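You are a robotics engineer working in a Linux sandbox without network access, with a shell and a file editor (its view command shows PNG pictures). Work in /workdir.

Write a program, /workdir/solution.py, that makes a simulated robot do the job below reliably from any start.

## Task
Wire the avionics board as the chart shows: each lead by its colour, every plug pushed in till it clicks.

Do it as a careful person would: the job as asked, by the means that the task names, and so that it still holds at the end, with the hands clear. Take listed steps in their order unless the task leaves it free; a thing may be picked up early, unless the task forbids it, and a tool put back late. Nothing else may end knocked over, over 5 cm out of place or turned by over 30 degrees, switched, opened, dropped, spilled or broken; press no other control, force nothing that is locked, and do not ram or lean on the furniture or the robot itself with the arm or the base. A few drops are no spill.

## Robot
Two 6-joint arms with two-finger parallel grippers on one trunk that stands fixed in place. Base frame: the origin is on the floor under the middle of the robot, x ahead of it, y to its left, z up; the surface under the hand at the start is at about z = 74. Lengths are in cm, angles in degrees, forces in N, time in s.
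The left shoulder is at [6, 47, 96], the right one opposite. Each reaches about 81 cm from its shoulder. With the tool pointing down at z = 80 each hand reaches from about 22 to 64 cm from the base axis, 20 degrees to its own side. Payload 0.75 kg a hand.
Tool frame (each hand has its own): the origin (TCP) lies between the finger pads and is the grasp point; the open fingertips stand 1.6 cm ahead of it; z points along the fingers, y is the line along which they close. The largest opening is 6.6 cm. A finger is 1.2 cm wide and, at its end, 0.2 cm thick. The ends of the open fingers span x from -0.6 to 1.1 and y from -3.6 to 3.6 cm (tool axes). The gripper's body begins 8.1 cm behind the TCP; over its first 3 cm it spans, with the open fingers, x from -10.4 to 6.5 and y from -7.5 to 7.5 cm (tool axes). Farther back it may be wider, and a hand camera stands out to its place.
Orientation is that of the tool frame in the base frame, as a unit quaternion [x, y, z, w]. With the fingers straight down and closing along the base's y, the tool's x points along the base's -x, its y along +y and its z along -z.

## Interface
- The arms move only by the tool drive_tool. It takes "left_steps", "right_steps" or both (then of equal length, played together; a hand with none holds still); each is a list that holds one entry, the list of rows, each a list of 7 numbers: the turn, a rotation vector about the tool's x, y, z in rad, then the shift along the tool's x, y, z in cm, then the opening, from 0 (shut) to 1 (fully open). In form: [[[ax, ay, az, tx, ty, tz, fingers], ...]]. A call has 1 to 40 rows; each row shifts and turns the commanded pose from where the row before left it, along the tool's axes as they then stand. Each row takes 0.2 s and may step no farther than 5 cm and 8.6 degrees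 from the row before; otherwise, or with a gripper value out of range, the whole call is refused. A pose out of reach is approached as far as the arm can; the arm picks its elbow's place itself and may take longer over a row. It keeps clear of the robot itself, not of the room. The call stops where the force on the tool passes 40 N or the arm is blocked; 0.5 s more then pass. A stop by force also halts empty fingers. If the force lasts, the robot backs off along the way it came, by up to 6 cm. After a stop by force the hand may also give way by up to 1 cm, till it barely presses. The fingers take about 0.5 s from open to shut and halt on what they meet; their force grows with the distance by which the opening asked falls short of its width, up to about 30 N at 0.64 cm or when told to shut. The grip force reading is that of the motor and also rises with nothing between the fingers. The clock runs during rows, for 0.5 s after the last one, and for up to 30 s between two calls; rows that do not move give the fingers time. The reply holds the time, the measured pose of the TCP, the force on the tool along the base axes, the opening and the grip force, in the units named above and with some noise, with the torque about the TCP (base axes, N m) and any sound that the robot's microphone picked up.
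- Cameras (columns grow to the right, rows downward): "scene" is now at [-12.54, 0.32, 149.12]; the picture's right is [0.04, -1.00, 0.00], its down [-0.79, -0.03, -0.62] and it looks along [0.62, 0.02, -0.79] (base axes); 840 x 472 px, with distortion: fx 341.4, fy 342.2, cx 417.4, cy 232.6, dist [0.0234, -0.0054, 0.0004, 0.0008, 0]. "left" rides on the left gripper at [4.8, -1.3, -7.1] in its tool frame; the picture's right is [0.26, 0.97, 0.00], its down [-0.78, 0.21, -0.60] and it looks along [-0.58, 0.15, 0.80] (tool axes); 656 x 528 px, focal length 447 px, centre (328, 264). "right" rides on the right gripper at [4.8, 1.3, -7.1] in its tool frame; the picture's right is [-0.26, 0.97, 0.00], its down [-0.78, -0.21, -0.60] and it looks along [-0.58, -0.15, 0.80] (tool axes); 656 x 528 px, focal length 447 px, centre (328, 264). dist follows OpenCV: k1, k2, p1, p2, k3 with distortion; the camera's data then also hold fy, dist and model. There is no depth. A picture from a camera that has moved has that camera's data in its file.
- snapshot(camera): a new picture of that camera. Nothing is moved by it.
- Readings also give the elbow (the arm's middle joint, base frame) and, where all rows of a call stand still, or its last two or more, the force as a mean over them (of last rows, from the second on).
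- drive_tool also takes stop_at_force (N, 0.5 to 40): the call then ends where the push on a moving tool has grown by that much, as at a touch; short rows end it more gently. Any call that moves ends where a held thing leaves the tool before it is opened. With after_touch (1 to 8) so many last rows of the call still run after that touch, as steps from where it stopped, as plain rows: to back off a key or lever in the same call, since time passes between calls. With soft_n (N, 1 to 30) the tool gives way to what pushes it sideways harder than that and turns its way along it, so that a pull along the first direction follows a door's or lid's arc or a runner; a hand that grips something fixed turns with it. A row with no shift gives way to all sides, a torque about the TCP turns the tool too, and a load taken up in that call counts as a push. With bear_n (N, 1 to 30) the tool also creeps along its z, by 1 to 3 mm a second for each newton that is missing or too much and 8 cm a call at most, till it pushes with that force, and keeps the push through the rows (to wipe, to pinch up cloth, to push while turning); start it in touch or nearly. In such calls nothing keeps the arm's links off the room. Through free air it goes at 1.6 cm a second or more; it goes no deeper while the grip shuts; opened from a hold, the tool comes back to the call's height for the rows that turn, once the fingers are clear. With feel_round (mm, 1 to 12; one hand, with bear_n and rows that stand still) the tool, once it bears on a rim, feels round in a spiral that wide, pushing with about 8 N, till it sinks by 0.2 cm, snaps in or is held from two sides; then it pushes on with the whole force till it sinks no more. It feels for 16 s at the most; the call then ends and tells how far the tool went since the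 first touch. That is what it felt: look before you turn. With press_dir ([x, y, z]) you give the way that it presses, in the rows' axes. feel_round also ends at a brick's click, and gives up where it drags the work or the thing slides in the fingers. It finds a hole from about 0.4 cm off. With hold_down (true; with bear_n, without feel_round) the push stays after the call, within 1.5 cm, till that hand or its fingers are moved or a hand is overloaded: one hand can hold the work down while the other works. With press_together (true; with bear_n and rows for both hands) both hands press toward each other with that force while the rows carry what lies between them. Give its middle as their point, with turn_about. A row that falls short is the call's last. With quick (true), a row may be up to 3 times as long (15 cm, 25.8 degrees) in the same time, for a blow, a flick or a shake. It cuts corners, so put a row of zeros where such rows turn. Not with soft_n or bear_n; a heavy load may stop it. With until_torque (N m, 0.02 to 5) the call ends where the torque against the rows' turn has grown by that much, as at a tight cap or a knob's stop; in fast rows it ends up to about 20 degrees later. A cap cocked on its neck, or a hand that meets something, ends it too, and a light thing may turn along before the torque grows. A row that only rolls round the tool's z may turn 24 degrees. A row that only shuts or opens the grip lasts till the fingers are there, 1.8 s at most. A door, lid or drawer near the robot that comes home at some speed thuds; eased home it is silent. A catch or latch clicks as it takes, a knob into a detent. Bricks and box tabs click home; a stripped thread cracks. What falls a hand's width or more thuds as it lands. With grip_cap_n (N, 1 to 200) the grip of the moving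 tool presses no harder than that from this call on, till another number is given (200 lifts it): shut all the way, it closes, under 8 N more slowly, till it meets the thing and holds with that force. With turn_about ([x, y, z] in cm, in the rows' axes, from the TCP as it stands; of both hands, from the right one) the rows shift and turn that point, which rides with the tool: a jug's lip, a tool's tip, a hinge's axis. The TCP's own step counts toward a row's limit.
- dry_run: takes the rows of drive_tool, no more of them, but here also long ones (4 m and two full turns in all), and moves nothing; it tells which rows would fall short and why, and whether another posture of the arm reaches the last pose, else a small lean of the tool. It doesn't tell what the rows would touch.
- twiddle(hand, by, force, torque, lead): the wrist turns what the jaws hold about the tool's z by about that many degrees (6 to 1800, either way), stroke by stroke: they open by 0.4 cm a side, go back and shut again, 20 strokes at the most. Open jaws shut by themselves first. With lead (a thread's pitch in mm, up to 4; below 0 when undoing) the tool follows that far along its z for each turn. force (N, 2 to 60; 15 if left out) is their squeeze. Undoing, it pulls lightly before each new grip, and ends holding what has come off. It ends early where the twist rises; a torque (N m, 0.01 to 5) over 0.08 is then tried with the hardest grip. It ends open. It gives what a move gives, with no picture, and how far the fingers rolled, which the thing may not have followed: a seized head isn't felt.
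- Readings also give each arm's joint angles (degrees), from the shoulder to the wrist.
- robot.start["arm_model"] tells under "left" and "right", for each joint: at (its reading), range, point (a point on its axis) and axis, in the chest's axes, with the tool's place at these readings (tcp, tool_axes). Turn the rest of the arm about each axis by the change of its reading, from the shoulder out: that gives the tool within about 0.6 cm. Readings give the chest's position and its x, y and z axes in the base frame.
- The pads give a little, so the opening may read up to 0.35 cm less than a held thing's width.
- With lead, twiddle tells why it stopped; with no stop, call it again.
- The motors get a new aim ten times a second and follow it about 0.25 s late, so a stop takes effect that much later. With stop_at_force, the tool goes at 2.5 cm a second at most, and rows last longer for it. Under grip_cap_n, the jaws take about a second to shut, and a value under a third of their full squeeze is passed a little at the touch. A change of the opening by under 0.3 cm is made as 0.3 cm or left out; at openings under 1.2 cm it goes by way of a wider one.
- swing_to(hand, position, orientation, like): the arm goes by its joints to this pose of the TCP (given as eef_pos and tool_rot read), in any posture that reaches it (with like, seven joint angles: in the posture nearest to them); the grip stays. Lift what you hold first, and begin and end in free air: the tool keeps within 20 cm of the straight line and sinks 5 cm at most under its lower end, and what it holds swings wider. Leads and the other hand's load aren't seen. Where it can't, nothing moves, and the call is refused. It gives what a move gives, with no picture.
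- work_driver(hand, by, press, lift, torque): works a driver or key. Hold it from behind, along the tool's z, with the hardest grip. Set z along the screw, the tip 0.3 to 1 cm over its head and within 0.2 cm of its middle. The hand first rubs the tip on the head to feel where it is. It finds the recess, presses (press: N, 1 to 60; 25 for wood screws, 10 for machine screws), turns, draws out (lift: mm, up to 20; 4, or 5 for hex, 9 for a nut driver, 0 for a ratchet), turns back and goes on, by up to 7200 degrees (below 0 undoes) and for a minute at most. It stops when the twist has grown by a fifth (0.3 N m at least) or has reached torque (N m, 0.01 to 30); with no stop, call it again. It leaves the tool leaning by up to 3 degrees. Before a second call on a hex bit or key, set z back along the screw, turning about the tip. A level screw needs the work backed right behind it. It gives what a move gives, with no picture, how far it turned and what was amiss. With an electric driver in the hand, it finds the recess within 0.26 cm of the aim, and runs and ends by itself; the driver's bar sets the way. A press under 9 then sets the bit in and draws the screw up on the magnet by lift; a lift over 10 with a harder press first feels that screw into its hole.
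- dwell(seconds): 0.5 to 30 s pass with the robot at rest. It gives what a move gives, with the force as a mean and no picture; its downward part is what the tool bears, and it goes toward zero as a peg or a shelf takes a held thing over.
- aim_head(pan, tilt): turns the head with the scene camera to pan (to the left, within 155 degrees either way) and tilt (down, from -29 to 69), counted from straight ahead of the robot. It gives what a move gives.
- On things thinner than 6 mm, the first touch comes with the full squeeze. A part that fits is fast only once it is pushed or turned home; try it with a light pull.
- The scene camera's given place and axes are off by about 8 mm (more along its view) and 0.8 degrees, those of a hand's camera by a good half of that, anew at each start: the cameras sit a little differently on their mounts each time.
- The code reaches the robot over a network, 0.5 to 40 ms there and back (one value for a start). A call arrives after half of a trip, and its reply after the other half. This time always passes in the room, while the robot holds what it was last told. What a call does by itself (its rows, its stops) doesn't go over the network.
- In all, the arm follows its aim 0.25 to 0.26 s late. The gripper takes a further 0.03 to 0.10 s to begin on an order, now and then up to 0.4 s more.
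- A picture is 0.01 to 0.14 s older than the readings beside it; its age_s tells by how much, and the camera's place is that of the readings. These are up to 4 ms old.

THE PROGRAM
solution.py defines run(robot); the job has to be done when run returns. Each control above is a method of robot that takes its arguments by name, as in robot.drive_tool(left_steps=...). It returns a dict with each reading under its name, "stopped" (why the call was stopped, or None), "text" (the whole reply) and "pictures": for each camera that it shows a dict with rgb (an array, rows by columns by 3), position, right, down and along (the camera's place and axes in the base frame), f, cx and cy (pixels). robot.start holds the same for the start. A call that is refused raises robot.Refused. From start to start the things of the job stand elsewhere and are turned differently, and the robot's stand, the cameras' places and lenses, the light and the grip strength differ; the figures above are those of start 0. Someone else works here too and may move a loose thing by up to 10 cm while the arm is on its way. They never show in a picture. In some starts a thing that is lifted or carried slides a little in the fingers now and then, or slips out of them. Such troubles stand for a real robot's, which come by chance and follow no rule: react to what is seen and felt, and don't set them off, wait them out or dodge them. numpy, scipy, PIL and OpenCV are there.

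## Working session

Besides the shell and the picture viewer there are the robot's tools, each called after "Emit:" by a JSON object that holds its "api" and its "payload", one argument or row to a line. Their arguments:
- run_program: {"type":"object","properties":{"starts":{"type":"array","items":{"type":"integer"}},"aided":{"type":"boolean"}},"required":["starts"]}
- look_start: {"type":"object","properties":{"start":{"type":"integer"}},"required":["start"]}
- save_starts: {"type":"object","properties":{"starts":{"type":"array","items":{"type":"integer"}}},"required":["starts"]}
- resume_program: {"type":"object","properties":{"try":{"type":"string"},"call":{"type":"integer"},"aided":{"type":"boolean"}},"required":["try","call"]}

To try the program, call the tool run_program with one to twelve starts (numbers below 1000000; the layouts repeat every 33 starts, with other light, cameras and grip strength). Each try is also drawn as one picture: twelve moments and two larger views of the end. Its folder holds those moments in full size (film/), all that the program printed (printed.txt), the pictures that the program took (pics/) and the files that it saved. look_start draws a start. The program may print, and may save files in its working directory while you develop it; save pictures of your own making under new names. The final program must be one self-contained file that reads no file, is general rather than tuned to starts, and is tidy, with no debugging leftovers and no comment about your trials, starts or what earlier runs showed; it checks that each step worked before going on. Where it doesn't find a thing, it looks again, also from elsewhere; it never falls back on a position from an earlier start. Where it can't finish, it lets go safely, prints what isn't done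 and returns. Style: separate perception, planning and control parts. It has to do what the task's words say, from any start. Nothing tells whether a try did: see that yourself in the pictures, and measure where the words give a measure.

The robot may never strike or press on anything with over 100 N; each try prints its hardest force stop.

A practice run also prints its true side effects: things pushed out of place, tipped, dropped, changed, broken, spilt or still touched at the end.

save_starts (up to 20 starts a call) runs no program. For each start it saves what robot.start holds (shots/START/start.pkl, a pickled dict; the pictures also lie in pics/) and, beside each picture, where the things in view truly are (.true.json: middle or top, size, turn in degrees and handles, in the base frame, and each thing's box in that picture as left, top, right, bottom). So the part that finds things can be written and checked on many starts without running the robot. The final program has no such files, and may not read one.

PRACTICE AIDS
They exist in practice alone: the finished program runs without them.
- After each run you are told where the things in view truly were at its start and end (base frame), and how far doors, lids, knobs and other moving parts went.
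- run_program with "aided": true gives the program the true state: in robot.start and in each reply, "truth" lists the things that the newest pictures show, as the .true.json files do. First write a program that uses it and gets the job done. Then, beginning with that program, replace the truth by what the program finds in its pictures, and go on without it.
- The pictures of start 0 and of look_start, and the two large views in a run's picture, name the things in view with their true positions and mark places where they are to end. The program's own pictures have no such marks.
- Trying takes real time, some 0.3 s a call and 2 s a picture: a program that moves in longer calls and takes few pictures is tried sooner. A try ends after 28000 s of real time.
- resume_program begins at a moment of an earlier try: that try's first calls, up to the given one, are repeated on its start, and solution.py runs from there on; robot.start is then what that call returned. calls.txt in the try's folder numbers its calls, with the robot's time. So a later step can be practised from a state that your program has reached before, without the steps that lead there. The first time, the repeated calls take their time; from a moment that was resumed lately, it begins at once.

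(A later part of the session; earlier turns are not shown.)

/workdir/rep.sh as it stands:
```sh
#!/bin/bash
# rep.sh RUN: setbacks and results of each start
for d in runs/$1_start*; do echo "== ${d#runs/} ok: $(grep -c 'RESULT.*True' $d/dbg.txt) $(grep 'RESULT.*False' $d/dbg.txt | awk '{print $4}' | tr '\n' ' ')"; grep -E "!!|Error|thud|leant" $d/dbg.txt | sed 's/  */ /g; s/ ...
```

Emit:
{"api": "run_program", "payload": {
  "starts": [0,4,8,11,23,15,22,24,26,27,28,29],
  "aided": true
}}

```text
start 0: the program ran to its end; ended at 1174 s after 617 calls; force stops 0; side effects: none; picture: runs/018_start0/film.png
truly, at the start (base frame, cm): yellow lead middle [42.9, 22.1, 74.3]; yellow plug middle [30.0, 16.9, 74.6], turned -71.0 degrees; yellow plug middle [56.2, 26.3, 74.6], turned -72.0 degrees; green lead middle [46.8, -30.3, 74.3]; green plug middle [33.2, -26.7, 74.6], turned -101.0 degrees; green plug middle [60.2, -34.2, 74.6], turned -112.0 degrees; orange lead middle [55.6, 34.9, 74.3]; orange plug middle [41.7, 36.0, 74.6], turned -97.0 degrees; orange plug middle [69.4, 32.7, 74.6], turned -97.0 degrees; blue lead middle [43.5, -38.7, 74.3]; blue plug middle [29.6, -39.1, 74.6], turned -86.0 degrees; blue plug middle [57.4, -37.1, 74.6], turned -86.0 degrees; white lead middle [54.5, 24.7, 74.3]; white plug middle [40.8, 24.2, 74.5], turned -90.0 degrees; white plug middle [68.2, 24.1, 74.5], turned -90.0 degrees; red lead middle [54.3, -42.8, 74.3]
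truly, at the end (base frame, cm): yellow lead middle [56.3, 5.2, 82.3]; yellow plug middle [55.3, 11.0, 78.3], turned -91.0 degrees; yellow plug middle [50.3, 0.8, 78.3], turned 146.0 degrees; green lead middle [56.4, -5.2, 81.8]; green plug middle [55.3, -9.0, 78.3], turned -80.0 degrees; green plug middle [50.3, -2.4, 78.3], turned -39.0 degrees; orange lead middle [56.4, -3.8, 81.6]; orange plug middle [55.3, 1.0, 78.3], turned -103.0 degrees; orange plug middle [50.3, -5.6, 78.3], turned 118.0 degrees; blue lead middle [54.2, -15.4, 81.3]; blue plug middle [50.3, -8.8, 78.3], turned -21.0 degrees; blue plug middle [55.3, -19.0, 78.3], turned 126.0 degrees; white lead middle [46.4, 7.9, 81.9]; white plug middle [40.7, 11.0, 78.5], turned -90.0 degrees; white plug middle [46.3, 0.8, 78.5], turned -90.0 degrees; red lead middle [45.7, -2.9, 79.9]

start 4: the program ran to its end; ended at 1117 s after 582 calls; force stops 0; side effects: none; picture: runs/018_start4/film.png
truly, at the start (base frame, cm): yellow lead middle [46.6, 26.0, 74.3]; yellow plug middle [32.8, 24.4, 74.6], turned -89.0 degrees; yellow plug middle [60.5, 26.5, 74.6], turned -88.0 degrees; green lead middle [46.1, -29.5, 74.3]; green plug middle [32.2, -29.2, 74.6], turned -89.0 degrees; green plug middle [60.1, -28.6, 74.6], turned -89.0 degrees; orange lead middle [35.9, 38.4, 74.3]; orange plug middle [22.0, 37.7, 74.6], turned -90.0 degrees; orange plug middle [49.9, 37.9, 74.6], turned -90.0 degrees; blue lead middle [38.4, -39.1, 74.3]; blue plug middle [24.4, -38.6, 74.6], turned -90.0 degrees; blue plug middle [52.3, -38.5, 74.6], turned -90.0 degrees; white lead middle [34.2, 22.1, 74.3]; white plug middle [47.9, 22.4, 74.5], turned -86.0 degrees; red lead middle [43.4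, -46.9, 74.3]; red plug middle [30.4, -42.4, 74.6], turned -107.0 degrees
truly, at the end (base frame, cm): yellow lead middle [44.5, 5.4, 85.3]; yellow plug middle [40.3, 0.8, 78.3], turned -99.0 degrees; yellow plug middle [45.3, 11.0, 78.2], turned 79.0 degrees; green lead middle [46.4, -5.2, 81.3]; green plug middle [45.3, -9.0, 78.2], turned -80.0 degrees; green plug middle [40.3, -2.4, 78.3], turned -33.0 degrees; orange lead middle [45.9, -4.0, 80.6]; orange plug middle [45.3, 1.0, 78.3], turned -112.0 degrees; orange plug middle [40.3, -5.6, 78.3], turned 98.0 degrees; blue lead middle [46.2, -13.8, 81.8]; blue plug middle [45.3, -19.0, 78.3], turned -121.0 degrees; blue plug middle [40.3, -8.8, 78.3], turned 21.0 degrees; white lead middle [30.1, 5.1, 82.8]; white plug middle [36.3, 0.8, 78.5], turned 90.0 degrees; white plug middle [30.7, 11.0, 78.5], turned -90.0 degrees; red lead middle [34.3, -3.3, 85.5]

start 8: the program ran to its end; ended at 1149 s after 635 calls; force stops 0; side effects: none; picture: runs/018_start8/film.png
truly, at the start (base frame, cm): yellow lead middle [38.3, 25.2, 74.3]; yellow plug middle [24.4, 23.8, 74.6], turned -86.0 degrees; yellow plug middle [52.3, 25.5, 74.6], turned -86.0 degrees; green lead middle [43.6, -33.7, 74.3]; green plug middle [30.4, -29.4, 74.6], turned -105.0 degrees; green plug middle [57.2, -36.9, 74.6], turned -106.0 degrees; orange lead middle [45.5, 37.3, 74.3]; orange plug middle [31.9, 40.0, 74.6], turned -99.0 degrees; orange plug middle [58.2, 32.0, 74.6], turned -109.0 degrees; blue lead middle [34.8, -39.5, 74.3]; blue plug middle [20.8, -38.9, 74.6], turned -90.0 degrees; blue plug middle [48.7, -39.0, 74.6], turned -90.0 degrees; white lead middle [46.0, 19.9, 74.3]; white plug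 middle [32.3, 20.0, 74.5], turned -93.0 degrees; white plug middle [59.6, 18.6, 74.5], turned -93.0 degrees; red lead middle [42.4, -46.0, 74.3]
truly, at the end (base frame, cm): yellow lead middle [45.9, 4.9, 83.6]; yellow plug middle [45.3, 11.0, 78.2], turned -100.0 degrees; yellow plug middle [40.3, 0.8, 78.2], turned 120.0 degrees; green lead middle [45.5, -4.6, 79.5]; green plug middle [45.3, -9.0, 78.3], turned -80.0 degrees; green plug middle [40.3, -2.4, 78.3], turned -31.0 degrees; orange lead middle [46.5, -2.9, 79.3]; orange plug middle [45.3, 1.0, 78.3], turned -112.0 degrees; orange plug middle [40.3, -5.6, 78.3], turned -145.0 degrees; blue lead middle [45.7, -14.6, 80.9]; blue plug middle [45.3, -19.0, 78.3], turned -120.0 degrees; blue plug middle [40.3, -8.8, 78.3], turned -51.0 degrees; white lead middle [34.4, 6.0, 82.3]; white plug middle [36.3, 0.8, 78.5], turned 90.0 degrees; white plug middle [30.7, 11.0, 78.5], turned -90.0 degrees; red lead middle [34.5, -3.4, 85.5]

start 11: the program ran to its end; ended at 990 s after 528 calls; force stops 0; side effects: none; picture: runs/018_start11/film.png
truly, at the start (base frame, cm): yellow lead middle [42.5, 24.3, 74.3]; yellow plug middle [28.6, 22.6, 74.6], turned -85.0 degrees; yellow plug middle [56.4, 24.9, 74.6], turned -86.0 degrees; green lead middle [41.8, -28.7, 74.3]; green plug middle [28.5, -25.1, 74.6], turned -107.0 degrees; green plug middle [55.6, -30.2, 74.6], turned -102.0 degrees; orange lead middle [52.3, 24.2, 74.3]; orange plug middle [39.0, 20.0, 74.6], turned -75.0 degrees; orange plug middle [65.9, 27.4, 74.6], turned -74.0 degrees; blue lead middle [42.3, -37.8, 74.3]; blue plug middle [28.5, -35.4, 74.6], turned -98.0 degrees; blue plug middle [56.2, -39.1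, 74.6], turned -98.0 degrees; white lead middle [43.8, 19.1, 74.3]; white plug middle [31.0, 14.9, 74.5], turned -61.0 degrees; white plug middle [57.3, 20.1, 74.5], turned -83.0 degrees; red lead middle [51.3, -47.6, 74.3]
truly, at the end (base frame, cm): yellow lead middle [55.1, 4.3, 79.8]; yellow plug middle [55.3, 11.0, 78.3], turned -90.0 degrees; yellow plug middle [50.3, 0.8, 78.3], turned 138.0 degrees; green lead middle [56.3, -4.4, 83.0]; green plug middle [55.3, -9.0, 78.3], turned -79.0 degrees; green plug middle [50.3, -2.4, 78.3], turned 29.0 degrees; orange lead middle [54.8, -5.0, 84.4]; orange plug middle [55.3, 1.0, 78.5], turned 70.0 degrees; orange plug middle [50.3, -5.6, 78.3], turned -47.0 degrees; blue lead middle [53.7, -16.0, 80.0]; blue plug middle [50.3, -8.8, 78.3], turned -19.0 degrees; blue plug middle [55.3, -19.0, 78.5], turned -141.0 degrees; white lead middle [46.3, 7.8, 82.2]; white plug middle [40.7, 11.0, 78.5], turned -90.0 degrees; white plug middle [46.3, 0.8, 78.5], turned -90.0 degrees; red lead middle [46.2, -4.3, 80.2]

start 23: the program ran to its end; ended at 1123 s after 648 calls; force stops 1, the hardest at 43 N; side effects: av white lead a is still touched; av white lead b is still touched; picture: runs/018_start23/film.png
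truly, at the start (base frame, cm): yellow lead middle [50.8, 21.9, 74.3]; yellow plug middle [36.8, 22.4, 74.6], turned -95.0 degrees; yellow plug middle [64.6, 20.1, 74.6], turned -95.0 degrees; green lead middle [53.8, -32.4, 74.3]; green plug middle [40.3, -35.7, 74.6], turned -72.0 degrees; green plug middle [67.1, -28.0, 74.6], turned -71.0 degrees; orange lead middle [49.2, 35.3, 74.3]; orange plug middle [35.3, 33.3, 74.6], turned -84.0 degrees; orange plug middle [63.1, 36.1, 74.6], turned -84.0 degrees; blue lead middle [53.2, -42.6, 74.3]; blue plug middle [39.4, -44.6, 74.6], turned -80.0 degrees; blue plug middle [66.8, -39.5, 74.6], turned -80.0 degrees; white lead middle [44.1, 16.2, 74.3]; white plug middle [30.8, 13.2, 74.5], turned -79.0 degrees; white plug middle [57.7, 18.2, 74.5], turned -79.0 degrees; red lead middle [42.6, -49.4, 74.3]
truly, at the end (base frame, cm): yellow lead middle [56.2, -0.1, 83.0]; yellow plug middle [50.3, -4.2, 78.3], turned 126.0 degrees; green lead middle [56.5, -9.5, 82.1]; green plug middle [50.3, -7.4, 78.3], turned 19.0 degrees; orange lead middle [56.2, -9.0, 80.5]; orange plug middle [55.3, -4.0, 78.3], turned -120.0 degrees; blue lead middle [52.9, -19.8, 80.8]; white lead middle [46.1, 1.5, 88.8]; white plug middle [40.1, 5.9, 88.1], turned -81.0 degrees; white plug middle [46.4, -3.9, 80.3], turned 90.0 degrees; red lead middle [42.6, -49.4, 74.3]; red plug middle [29.1, -46.8, 74.6], turned -98.0 degrees; red plug middle [56.2, -50.7, 74.6], turned -98.0 degrees; black lead middle [45.6, -6.9, 79.8]; black plug middle [39.9, -6.4, 78.5], turned 137.0 degrees; black plug middle [46.2, -10.6, 78.5], turned 158.0 degrees

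start 15: the program did not end by itself; ended at 620 s after 406 calls; force stops 0; side effects: av purple lead is still touched; picture: runs/018_start15/film.png
truly, at the start (base frame, cm): yellow lead middle [52.0, 29.7, 74.4]; yellow plug middle [38.4, 27.0, 74.6], turned -75.0 degrees; yellow plug middle [65.9, 29.6, 74.6], turned -90.0 degrees; green lead middle [43.9, -26.5, 74.3]; green plug middle [30.4, -22.8, 74.6], turned -107.0 degrees; green plug middle [57.7, -28.8, 74.6], turned -103.0 degrees; orange lead middle [49.1, 36.6, 74.3]; orange plug middle [35.2, 37.9, 74.6], turned -98.0 degrees; orange plug middle [62.8, 34.1, 74.6], turned -98.0 degrees; blue lead middle [49.4, -33.7, 74.3]; blue plug middle [35.6, -32.2, 74.6], turned -94.0 degrees; blue plug middle [63.4, -34.0, 74.6], turned -94.0 degrees; white lead middle [46.0, 19.7, 74.3]; white plug middle [32.4, 18.3, 74.5], turned -86.0 degrees; white plug middle [59.7, 20.0, 74.5], turned -86.0 degrees; red lead middle [48.5, -47.8, 74.3]
truly, at the end (base frame, cm): yellow lead middle [56.2, 5.2, 82.6]; yellow plug middle [55.3, 11.0, 78.3], turned -89.0 degrees; yellow plug middle [50.3, 0.8, 78.3], turned 141.0 degrees; green lead middle [56.4, -4.0, 82.5]; green plug middle [50.3, -2.4, 78.3], turned 173.0 degrees; green plug middle [55.3, -9.0, 78.3], turned 101.0 degrees; orange lead middle [56.5, -3.7, 82.1]; orange plug middle [55.3, 1.0, 78.3], turned -100.0 degrees; orange plug middle [50.3, -5.6, 78.3], turned 119.0 degrees; blue lead middle [54.1, -15.8, 80.7]; blue plug middle [50.3, -8.8, 78.3], turned -20.0 degrees; blue plug middle [55.3, -19.0, 78.3], turned -175.0 degrees; white lead middle [46.3, 7.9, 82.2]; white plug middle [40.7, 11.0, 78.5], turned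 -89.0 degrees; white plug middle [46.3, 0.8, 78.5], turned -90.0 degrees; red lead middle [48.5, -47.8, 74.3]

start 22: the program did not end by itself; ended at 607 s after 420 calls; force stops 0; side effects: av purple lead is still touched; picture: runs/018_start22/film.png
truly, at the start (base frame, cm): yellow lead middle [50.3, 20.4, 74.3]; yellow plug middle [36.3, 20.6, 74.6], turned -93.0 degrees; yellow plug middle [64.2, 19.0, 74.6], turned -93.0 degrees; green lead middle [47.7, -34.1, 74.3]; green plug middle [33.8, -32.7, 74.6], turned -93.0 degrees; green plug middle [61.6, -34.2, 74.6], turned -93.0 degrees; orange lead middle [56.4, 33.6, 74.3]; orange plug middle [42.8, 30.2, 74.6], turned -78.0 degrees; orange plug middle [70.2, 35.8, 74.6], turned -78.0 degrees; blue lead middle [46.7, -42.1, 74.3]; blue plug middle [32.9, -42.9, 74.6], turned -89.0 degrees; blue plug middle [60.3, -39.8, 74.6], turned -90.0 degrees; white lead middle [45.4, 13.8, 74.3]; white plug middle [32.0, 11.0, 74.5], turned -81.0 degrees; white plug middle [59.0, 15.4, 74.5], turned -81.0 degrees; red lead middle [51.1, -49.7, 74.3]
truly, at the end (base frame, cm): yellow lead middle [56.1, -0.1, 83.1]; yellow plug middle [55.3, 6.0, 78.3], turned -100.0 degrees; yellow plug middle [50.3, -4.2, 78.3], turned 120.0 degrees; green lead middle [56.4, -9.4, 82.5]; green plug middle [55.3, -14.0, 78.3], turned -80.0 degrees; green plug middle [50.3, -7.4, 78.3], turned 19.0 degrees; orange lead middle [56.2, -9.2, 82.6]; orange plug middle [55.3, -4.0, 78.3], turned -121.0 degrees; orange plug middle [50.3, -10.6, 78.3], turned 105.0 degrees; blue lead middle [53.7, -20.9, 80.0]; blue plug middle [50.3, -13.8, 78.3], turned -20.0 degrees; blue plug middle [55.3, -24.0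, 78.4], turned 152.0 degrees; white lead middle [44.1, 1.4, 82.8]; white plug middle [46.3, -4.2, 78.5], turned 90.0 degrees; white plug middle [40.7, 6.0, 78.5], turned -90.0 degrees; red lead middle [51.1, -49.7, 74.3]

start 24: the program ran to its end; ended at 1030 s after 559 calls; force stops 0; side effects: none; picture: runs/018_start24/film.png
truly, at the start (base frame, cm): yellow lead middle [55.2, 23.8, 74.3]; yellow plug middle [41.5, 26.5, 74.6], turned -103.0 degrees; yellow plug middle [68.6, 20.0, 74.6], turned -103.0 degrees; green lead middle [45.7, -27.7, 74.3]; green plug middle [31.8, -26.1, 74.6], turned -94.0 degrees; green plug middle [59.7, -28.1, 74.6], turned -94.0 degrees; orange lead middle [52.1, 39.5, 74.3]; orange plug middle [38.1, 40.0, 74.6], turned -95.0 degrees; orange plug middle [65.9, 37.8, 74.6], turned -95.0 degrees; blue lead middle [49.6, -39.8, 74.3]; blue plug middle [35.6, -40.2, 74.6], turned -86.0 degrees; blue plug middle [63.4, -38.3, 74.6], turned -86.0 degrees; white lead middle [54.6, 18.8, 74.3]; white plug middle [41.1, 21.1, 74.5], turned -102.0 degrees; white plug middle [67.9, 15.5, 74.5], turned -102.0 degrees; red lead middle [42.6, -48.7, 74.3]
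truly, at the end (base frame, cm): yellow lead middle [56.1, 5.1, 83.0]; yellow plug middle [55.3, 11.0, 78.3], turned -90.0 degrees; yellow plug middle [50.3, 0.8, 78.3], turned 126.0 degrees; green lead middle [56.5, -5.0, 81.7]; green plug middle [55.3, -9.0, 78.3], turned -81.0 degrees; green plug middle [50.3, -2.4, 78.3], turned -23.0 degrees; orange lead middle [56.4, -3.8, 81.5]; orange plug middle [55.3, 1.0, 78.3], turned -111.0 degrees; orange plug middle [50.3, -5.6, 78.3], turned 121.0 degrees; blue lead middle [53.0, -15.0, 81.0]; blue plug middle [50.3, -8.8, 78.3], turned -20.0 degrees; blue plug middle [55.3, -19.0, 78.3], turned 50.0 degrees; white lead middle [41.8, 7.0, 80.1]; white plug middle [46.3, 0.8, 78.5], turned -91.0 degrees; white plug middle [40.7, 11.0, 78.5], turned -90.0 degrees; red lead middle [46.3, -4.3, 79.6]

start 26: the program did not end by itself; ended at 565 s after 365 calls; force stops 0; side effects: av white lead a is still touched; picture: runs/018_start26/film.png
truly, at the start (base frame, cm): yellow lead middle [45.2, 23.1, 74.3]; yellow plug middle [31.3, 22.1, 74.6], turned -88.0 degrees; yellow plug middle [59.2, 23.0, 74.6], turned -88.0 degrees; green lead middle [50.1, -40.3, 74.3]; green plug middle [36.5, -37.2, 74.6], turned -100.0 degrees; green plug middle [63.9, -42.0, 74.6], turned -95.0 degrees; orange lead middle [52.7, 31.4, 74.3]; orange plug middle [38.8, 30.0, 74.6], turned -87.0 degrees; orange plug middle [66.7, 31.6, 74.6], turned -87.0 degrees; blue lead middle [37.7, -49.0, 74.3]; blue plug middle [24.1, -52.1, 74.6], turned -75.0 degrees; blue plug middle [51.0, -44.8, 74.6], turned -74.0 degrees; white lead middle [39.6, 14.5, 74.3]; white plug middle [25.9, 12.9, 74.5], turned -86.0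 degrees; white plug middle [53.3, 15.0, 74.5], turned -86.0 degrees; red lead middle [52.7, -51.0, 74.3]
truly, at the end (base frame, cm): yellow lead middle [51.1, -0.4, 82.7]; yellow plug middle [50.3, 6.0, 78.2], turned -99.0 degrees; yellow plug middle [45.3, -4.2, 78.3], turned 116.0 degrees; green lead middle [51.4, -10.1, 81.4]; green plug middle [50.3, -14.0, 78.3], turned -81.0 degrees; green plug middle [45.3, -7.4, 78.3], turned -24.0 degrees; orange lead middle [50.6, -8.2, 80.2]; orange plug middle [50.3, -4.0, 78.3], turned -112.0 degrees; orange plug middle [45.3, -10.6, 78.3], turned 102.0 degrees; blue lead middle [49.2, -21.4, 80.3]; blue plug middle [50.3, -24.0, 78.3], turned 48.0 degrees; blue plug middle [45.3, -13.8, 78.3], turned -112.0 degrees; white lead middle [39.3, 0.1, 105.9]; white plug middle [37.2, 3.2, 112.2], turned -151.0 degrees; white plug middle [39.6, -0.7, 92.4], turned -131.0 degrees; red lead middle [40.9, -12.5, 81.7]

start 27: the program ran to its end; ended at 943 s after 462 calls; force stops 0; side effects: none; picture: runs/018_start27/film.png
truly, at the start (base frame, cm): yellow lead middle [42.4, 30.1, 74.3]; yellow plug middle [28.4, 28.9, 74.6], turned -87.0 degrees; yellow plug middle [56.3, 30.2, 74.6], turned -87.0 degrees; green lead middle [38.4, -29.4, 74.3]; green plug middle [24.4, -29.5, 74.6], turned -87.0 degrees; green plug middle [52.3, -28.2, 74.6], turned -87.0 degrees; orange lead middle [44.0, 37.9, 74.3]; orange plug middle [30.3, 35.2, 74.6], turned -79.0 degrees; orange plug middle [57.9, 39.4, 74.6], turned -81.0 degrees; blue lead middle [44.1, -39.0, 74.3]; blue plug middle [30.1, -38.9, 74.6], turned -88.0 degrees; blue plug middle [58.0, -37.9, 74.6], turned -88.0 degrees; white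 lead middle [36.0, 19.3, 74.3]; white plug middle [22.3, 17.9, 74.5], turned -86.0 degrees; white plug middle [49.7, 19.7, 74.5], turned -86.0 degrees; red lead middle [43.3, -44.1, 74.3]
truly, at the end (base frame, cm): yellow lead middle [45.9, 4.9, 83.3]; yellow plug middle [40.3, 0.8, 78.3], turned -176.0 degrees; yellow plug middle [45.3, 11.0, 78.3], turned -162.0 degrees; green lead middle [46.5, -4.9, 82.8]; green plug middle [45.3, -9.0, 78.3], turned -81.0 degrees; green plug middle [40.3, -2.4, 78.3], turned -39.0 degrees; orange lead middle [45.1, -4.2, 84.1]; orange plug middle [40.3, -5.6, 78.3], turned -124.0 degrees; orange plug middle [45.3, 1.0, 78.3], turned 69.0 degrees; blue lead middle [46.3, -13.7, 82.1]; blue plug middle [45.3, -19.0, 78.3], turned -120.0 degrees; blue plug middle [40.3, -8.8, 78.3], turned 37.0 degrees; white lead middle [30.3, 4.6, 82.2]; white plug middle [30.7, 11.0, 78.5], turned 90.0 degrees; white plug middle [36.3, 0.8, 78.5], turned -89.0 degrees; red lead middle [35.9, -3.3, 80.2]

start 28: the program ran to its end; ended at 1022 s after 542 calls; force stops 0; side effects: none; picture: runs/018_start28/film.png
truly, at the start (base frame, cm): yellow lead middle [51.1, 21.0, 74.3]; yellow plug middle [37.3, 19.0, 74.6], turned -84.0 degrees; yellow plug middle [65.0, 22.0, 74.6], turned -84.0 degrees; green lead middle [54.7, -39.2, 74.4]; green plug middle [41.8, -33.9, 74.6], turned -108.0 degrees; green plug middle [68.0, -43.4, 74.6], turned -109.0 degrees; orange lead middle [45.8, 31.6, 74.3]; orange plug middle [31.8, 31.2, 74.6], turned -91.0 degrees; orange plug middle [59.7, 30.8, 74.6], turned -91.0 degrees; blue lead middle [45.7, -43.7, 74.3]; blue plug middle [31.8, -43.0, 74.6], turned -90.0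 degrees; blue plug middle [59.7, -43.2, 74.6], turned -90.0 degrees; white lead middle [43.6, 16.2, 74.3]; white plug middle [30.0, 14.4, 74.5], turned -85.0 degrees; white plug middle [57.3, 16.9, 74.5], turned -85.0 degrees; red lead middle [42.0, -50.8, 74.3]
truly, at the end (base frame, cm): yellow lead middle [51.9, 1.4, 80.1]; yellow plug middle [50.3, -4.2, 78.3], turned -148.0 degrees; yellow plug middle [55.3, 6.0, 78.3], turned 79.0 degrees; green lead middle [56.5, -9.9, 81.9]; green plug middle [55.3, -14.0, 78.3], turned -81.0 degrees; green plug middle [50.3, -7.4, 78.3], turned -12.0 degrees; orange lead middle [56.4, -9.1, 81.9]; orange plug middle [55.3, -4.0, 78.3], turned -120.0 degrees; orange plug middle [50.3, -10.6, 78.3], turned 100.0 degrees; blue lead middle [53.7, -21.1, 80.0]; blue plug middle [50.3, -13.8, 78.3], turned -20.0 degrees; blue plug middle [55.3, -24.0, 78.5], turned 167.0 degrees; white lead middle [46.3, 2.4, 84.1]; white plug middle [40.7, 6.0, 78.5], turned -90.0 degrees; white plug middle [46.3, -4.2, 78.5], turned 91.0 degrees; red lead middle [45.8, -8.9, 79.6]

start 29: the program ran to its end; ended at 1072 s after 549 calls; force stops 0; side effects: none; picture: runs/018_start29/film.png
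truly, at the start (base frame, cm): yellow lead middle [40.7, 20.9, 74.4]; yellow plug middle [28.8, 13.9, 74.6], turned -66.0 degrees; yellow plug middle [53.8, 25.4, 74.6], turned -77.0 degrees; green lead middle [57.6, -28.0, 74.3]; green plug middle [43.6, -28.1, 74.6], turned -87.0 degrees; green plug middle [71.5, -26.8, 74.6], turned -87.0 degrees; orange lead middle [42.9, 38.7, 74.3]; orange plug middle [29.7, 34.4, 74.6], turned -75.0 degrees; orange plug middle [56.5, 42.0, 74.6], turned -74.0 degrees; blue lead middle [42.5, -35.6, 74.3]; blue plug middle [28.6, -37.3, 74.6], turned -81.0 degrees; blue plug middle [56.2, -32.8, 74.6], turned -81.0 degrees; white lead middle [46.8, 21.5, 74.3]; white plug middle [33.2, 22.0, 74.5], turned -86.0 degrees; white plug middle [60.1, 19.0, 74.5], turned -91.0 degrees; red lead middle [45.7, -44.2, 74.3]
truly, at the end (base frame, cm): yellow lead middle [54.5, 5.2, 84.8]; yellow plug middle [50.3, 0.8, 78.3], turned -94.0 degrees; yellow plug middle [55.3, 11.0, 78.3], turned 89.0 degrees; green lead middle [56.4, -5.2, 81.4]; green plug middle [55.3, -9.0, 78.3], turned -81.0 degrees; green plug middle [50.3, -2.4, 78.3], turned -24.0 degrees; orange lead middle [56.4, -2.8, 81.1]; orange plug middle [55.3, 1.0, 78.3], turned -110.0 degrees; orange plug middle [50.3, -5.6, 78.3], turned -136.0 degrees; blue lead middle [54.4, -16.1, 80.1]; blue plug middle [50.3, -8.8, 78.3], turned -21.0 degrees; blue plug middle [55.3, -19.0, 78.3], turned 20.0 degrees; white lead middle [46.3, 7.7, 82.5]; white plug middle [40.7, 11.0, 78.5], turned -90.0 degrees; white plug middle [46.3, 0.7, 78.6], turned -90.0 degrees; red lead middle [45.7, -3.2, 80.0]
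```

```bash
cd /workdir; ./rep.sh 018 120; for s in 15 22 26; do tail -5 runs/018_start$s/dbg.txt | cut -c1-150; cat runs/018_start$s/printed.txt | tail -3; done; grep -h real runs/018_start*/dbg.txt
```

```text
== 018_start0 ok: 8 
 589 white: stop 14 (right hand): the held thing left the tool
== 018_start11 ok: 8 
== 018_start15 ok: 5 
 469 white: the hanging plug is not where it can be taken
== 018_start22 ok: 5 
== 018_start23 ok: 5 
 680 white: a push was stopped: stopped in row 3 (right hand): the force on the tool passed its limit at 43 N 
 728 white: the plug doesn't go into RADIO
 732 white: no click from RADIO
 783 white: the plug doesn't go into RADIO
 972 white: no click from RADIO
 1116 white: the plug is stuck in RADIO
 if time.time() - T0 > D.get('limit', 3300): raise TimeoutError('real time is up')
TimeoutError: real time is up
== 018_start24 ok: 8 
== 018_start26 ok: 5 
== 018_start27 ok: 7 
 if time.time() - T0 > D.get('limit', 3300): raise TimeoutError('real time is up')
TimeoutError: real time is up
== 018_start28 ok: 8 
== 018_start29 ok: 8 
== 018_start4 ok: 8 
 290 black: the plug doesn't go into LOGIC V
 297 black: the plug has shifted in the fingers
 826 purple: the left fingers closed to 0.00 cm
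== 018_start8 ok: 8 
 473 blue: the plug doesn't go into CH4
 485 blue: the plug has shifted in the fingers
 844 purple: the hanging plug is not where it can be taken
  603 c396   press [-0. -0. -6.] tip [ 0.2  -0.1  -0.26] F [-0. -1.  7.] gap 1.59
  604 c397   press [ -0.  -0. -11.] tip [ 0.21 -0.06 -0.5 ] F [-2. -1. 12.] gap 1.57
  606 c398 >> heard: snap
  606 c398   press [  0.   0. -12.] tip [ 0.16 -0.08 -0.91] F [1. 2. 9.] gap 1.57
  613 c403 PASS_LOOSE_PLUG purple left
  590 c409   press [ -0.  -0. -11.] tip [ 0.03 -0.04 -0.52] F [-1. -2. 13.] gap 1.6
  591 c410 >> heard: snap
  591 c410   press [  0.   0. -12.] tip [ 0.04 -0.03 -0.87] F [ 2.  2. 10.] gap 1.6
  599 c415 PASS_LOOSE_PLUG purple left
  604 c418   pic 101 mark 0.85 at [46.33 -7.74 87.07] moved [ 0.18  0.87 -0.15] tilt 4 roll -59
  543 c359   hold left True [-0.1   0.01  1.23] slant 48 gap 1.6
  543 c359 PLAN white
  543 c359   plan 1.4 right RECEIVER {'right': 'across', 'left': 'plug'}
  543 c359 PASS_LOOSE_PLUG white left
  558 c363   pic 88 mark 0.95 at [39.63  0.26 92.19] moved [ 0.42 -0.38 -0.24] tilt 2 roll -19 err [ 0.03  0.96 -0.21] 2
 1174 c617 real 3197.3231580257416
  990 c528 real 2742.0897924900055
    if time.time() - T0 > D.get('limit', 3300): raise TimeoutError('real time is up')
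TimeoutError: real time is up
 1123 c648 real 3301.5154831409454
 1030 c559 real 2834.1525299549103
    if time.time() - T0 > D.get('limit', 3300): raise TimeoutError('real time is up')
TimeoutError: real time is up
  942 c462 real 3301.4974949359894
 1022 c542 real 2863.297831773758
 1072 c549 real 3059.1887850761414
 1117 c582 real 2756.7064888477325
 1149 c635 real 2900.3765535354614
```

```bash
cd /workdir && ls && wc -l src/*.py && cat dbg.py full.py
```

```text
__pycache__
aims.pkl
aims.py
b1.pkl
b2.pkl
bench.py
build.sh
bview.py
cal17.pkl
dbg.py
dbg.txt
dev.py
e1.py
e2.py
ed.py
ex_am.py
ex_base.py
ex_base2.py
ex_base3.py
exp.py
fake
fake.py
ft1.py
full.py
k.pkl
keys.py
lab1.py
log.pkl
mk.py
mont.py
pics
rep.sh
runs
sfm.pkl
sfm.py
sh.sh
shots
show.py
solution.py
src
src_v1
src_v2
src_v3
src_v4
src_v5
start0
t1.py
t10.py
t11.py
t12.py
t13.py
t14.py
t15.py
t16.py
t17.py
t18.py
t19.py
t2.py
t20.py
t21.py
t22.py
t23.py
t24.py
t25.py
t26.py
t27.py
t28.py
t29.py
t3.py
t30.py
t31.py
t32.py
t33.py
t34.py
t35.py
t36.py
t37.py
t38.py
t39.py
t4.py
t40.py
t41.py
t42.py
t43.py
t44.py
t45.py
t46.py
t47.py
t48.py
t49.py
t5.py
t6.py
t7.py
t8.py
t9.py
v
    11 src/0_head.py
   166 src/a_geometry.py
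   111 src/b_models.py
   151 src/c_picture.py
   256 src/d_plugs.py
   242 src/e_board.py
   209 src/f_planning.py
   177 src/g_control.py
   653 src/h_skills.py
   253 src/i_job.py
  2229 total

# ---- debugging hooks (development only)
import pickle, time, traceback
np.set_printoptions(precision=2, suppress=True, linewidth=200)
LOG = []; D = {'n': 0, 't': 0, 'truth': None, 'calls': 0}; OUT = open('dbg.txt', 'w')
_print = print; T0 = time.time()
def say(*a): _print('%5.0f c%d' % (D['t'], D['calls']), *a, file=OUT, flush=True)
def print(*a): say('!!', *a)
class Spy:
    def __init__(s, robot): s._r = robot; s.start = robot.start; s.Refused = robot.Refused
    def __getattr__(s, name):
        f = getattr(s._r, name)
        def call(**kw):
            if time.time() - T0 > D.get('limit', 3300): raise TimeoutError('real time is up')
            r = f(**kw); D['calls'] += 1; D['t'] = r.get('t', D['t'])
            if name == 'snapshot':
                D['n'] += 1; D['truth'] = r.get('truth'); p = r['pictures'][kw['camera']]
                D['meta'] = {k: v for k, v in p.items() if k != 'rgb'}; D['cam'] = kw['camera']
            else:
                ex = [l for l in r['text'].split('\n') if l and not l.startswith(("stops so far", 't:', 'left_', 'right_', 'chest', 'head ', 'left joints', 'right joints'))]
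                if ex: say('>>', ' | '.join(ex)[:230])
                LOG.append(('call', D['calls'], name, {k: v for k, v in r.items() if k not in ('pictures', 'truth', 'text')}))
            return r
        return call
_read = Arm.read
def read(s, reply):
    c, q0, dr = s.commanded, s.q, s.driven.copy(); _read(s, reply)
    if c is not None: LOG.append(('arm', D['calls'], s.side, dict(cmd=c, q0=q0, q=s.q, after=s.commanded, driven=dr, pressing=s.pressing, w=s.wrench, J=s.chain.jacobian(s.q)[1])))
Arm.read = read
_look = Hands.look
def look(s, side):
    p = _look(s, side); p.n = D['n']; p.truth = D['truth']; p.call = D['calls']
    LOG.append(('look', D['n'], dict(side=side, call=D['calls'], meta=D['meta'], pose=p.pose, gains=s.gains[side], mount=s.calibration.mount(side), gap=s.arms[side].gap, q=s.arms[side].q, truth=D['truth'], board=s.calibration.board(), tool=s.tool(side))))
    return p
Hands.look = look
def true_plug(p, lead, middle):
    ts = [t for t in (p.truth or []) if t['name'] == lead.colour + ' plug']
    return min(ts, key=lambda t: np.linalg.norm(np.array(t['centre']) - middle), default=None)
_find = find_plug
def find_plug(p, lead, expected, *a):
    s = _find(p, lead, expected, *a); LOG.append(('find', p.n, lead.colour, (expected.pose, expected.covariance), s and (s.pose, s.covariance, s.mark), a))
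    if s is None: say('  pic', p.n, 'NO', lead.colour, 'expected', expected.middle); return s
    c = carry(s.pose, (lead.plug.tip + CORD_END) / 2); t = true_plug(p, lead, c)
    say('  pic', p.n, 'mark %.2f' % s.mark, 'at', s.middle, 'moved', s.middle - expected.middle, 'tilt %.0f' % angle_between(s.pose[:3, 2], -UP),
        '' if lead.plug.round else 'roll %.0f' % np.degrees(twist_between(expected.pose, s.pose)[5]), *(('err', c - t['centre'], t['tilt']) if t else ()))
    return s
_lying = lying_plugs
def lying_plugs(p, lead, z):
    f = _lying(p, lead, z)
    for s in f: LOG.append(('find', p.n, lead.colour, (s.pose, s.covariance), (s.pose, s.covariance, s.mark)))
    if f: say('  pic', p.n, 'lying', *[(s.middle[:2].round(1).tolist(), round(azimuth_of(s.pose[:3, 2])), round(s.mark, 2), round(float(clutter(p, lead, s)), 1)) for s in f])
    return f
_observe = Calibration.observe
def observe(s, side, q, p, names, spots, least):
    before = inverse(s.tool(side, q)) @ s.board(); n = _observe(s, side, q, p, names, spots, least)
    at = [*SOCKETS[names[0]], 0] if len(names) == 1 else [0, 0, 0]
    if least < 5 or n < 5: say('  pic', p.n, side, 'sockets', n, 'shift', s.tool(side, q)[:3, :3] @ (carry(inverse(s.tool(side, q)) @ s.board(), at) - carry(before, at)))
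    return n
Calibration.observe = observe
_mouth = find_mouth
def find_mouth(p, plug, E):
    m = _mouth(p, plug, E); LOG.append(('mouth', p.n, E, m))
    if m is None: say('  pic', p.n, 'NO mouth')
    return m
_close = Skills.close_on
def close_on(s, side, hold):
    try: _close(s, side, hold)
    finally: say('  closed', side, s.arms[side].gap, 'grip', carry(hold.grip, CORD_GRIP if hold.by_cord else PLUG_GRIP), 'slant %.0f' % angle_between(hold.grip[:3, 2], UP), 'az %.0f' % azimuth_of(s.hands.tool(side)[:3, 2]), 'across' * bool(hold.across))
Skills.close_on = close_on
_measure = Skills.measure_hold
def measure_hold(s, side, p, *a):
    ok = _measure(s, side, p, *a); g = s.holds[side].grip; say('  hold', side, ok, carry(g, PLUG_GRIP), 'slant %.0f' % angle_between(g[:3, 2], UP), 'gap', s.arms[side].gap); return ok
Skills.measure_hold = measure_hold
_settle = Hands.settle
def settle(s, side, tool, point, *a):
    c = D['calls']; _settle(s, side, tool, point, *a); LOG.append(('settle', D['calls'] - c, carry(s.tool(side), point) - carry(tool, point)))
    if a and a[0] < .18: say('  settled', D['calls'] - c, carry(s.tool(side), point) - carry(tool, point), 'az %.0f' % azimuth_of(tool[:3, 2]), 'q', np.degrees(s.arms[side].q).round())
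Hands.settle = settle
_press = Hands.press
def press(s, side, tool, point, newtons, *a):
    def tip(): return min((carry(s.tool(side), point) - s.calibration.socket(n) for n in SOCKETS), key=np.linalg.norm)
    b = tip()
    try: _press(s, side, tool, point, newtons, *a)
    finally: say('  press', np.round(newtons), 'tip', tip(), 'F', s.arms[side].wrench[:3].round(), 'gap', s.arms[side].gap)
Hands.press = press
def trace(name):
    f = getattr(Job, name)
    def g(s, *a):
        say(name.upper(), s.lead and s.lead.colour, *[x for x in a if isinstance(x, (str, int))], *['cord' if x.by_cord else 'across' if x.across else 'plug' for x in a if isinstance(x, Hold)]); r = f(s, *a)
        if name == 'plan': say('  plan %.1f' % r.cost, r.side, r.socket, {k: 'cord' * h.by_cord + ('across' if h.across else 'plug' * (not h.by_cord)) for k, h in r.holds.items()})
        return r
    setattr(Job, name, g)
for name in ('take_from_table', 'pass_loose_plug', 'take_hanging', 'look_over', 'release_end', 'plug_in', 'plan', 'recover', 'lay_down', 'unplug'):
    if hasattr(Job, name): trace(name)
_wire = Job.wire
def wire(s, lead):
    _wire(s, lead); say('RESULT', s.lead.colour, not s.open_sockets()); scene(s)
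Job.wire = wire
def dump(k=None, name='log.pkl'):
    st = k and dict(state=k.calibration.state, cov=k.calibration.covariance, mounts=k.calibration.mounts, gains=k.hands.gains, wall=k.planner and k.planner.wall_y)
    pickle.dump((LOG, st), open(name, 'wb'))
def scene(k): k.hands.snapshot('scene'); say('  pic', D['n'], 'scene')
def overview(k):
    for side in SIDES[1:]:
        k.arms[side].opening = 1.0
        k.travel({side: k.viewing(side, k.calibration.board()[:3, 3] + 3 * UP, tool_axes(-20 * OUTWARD[side], 15), 32, 10)}); say('  pic', k.hands.look(side).n, 'overview'); k.rest(side)
def run(robot):
    k = Job(Spy(robot)); t0 = time.time()
    try:
        k.get_ready(); say('board', k.calibration.state[:4], 'wall', k.planner.wall_y)
        k.wire_all()
        say('UNFINISHED', [l.colour for l in k.unfinished()])
    except Exception: say(traceback.format_exc())
    finally: dump(k); say('real', time.time() - t0)
```

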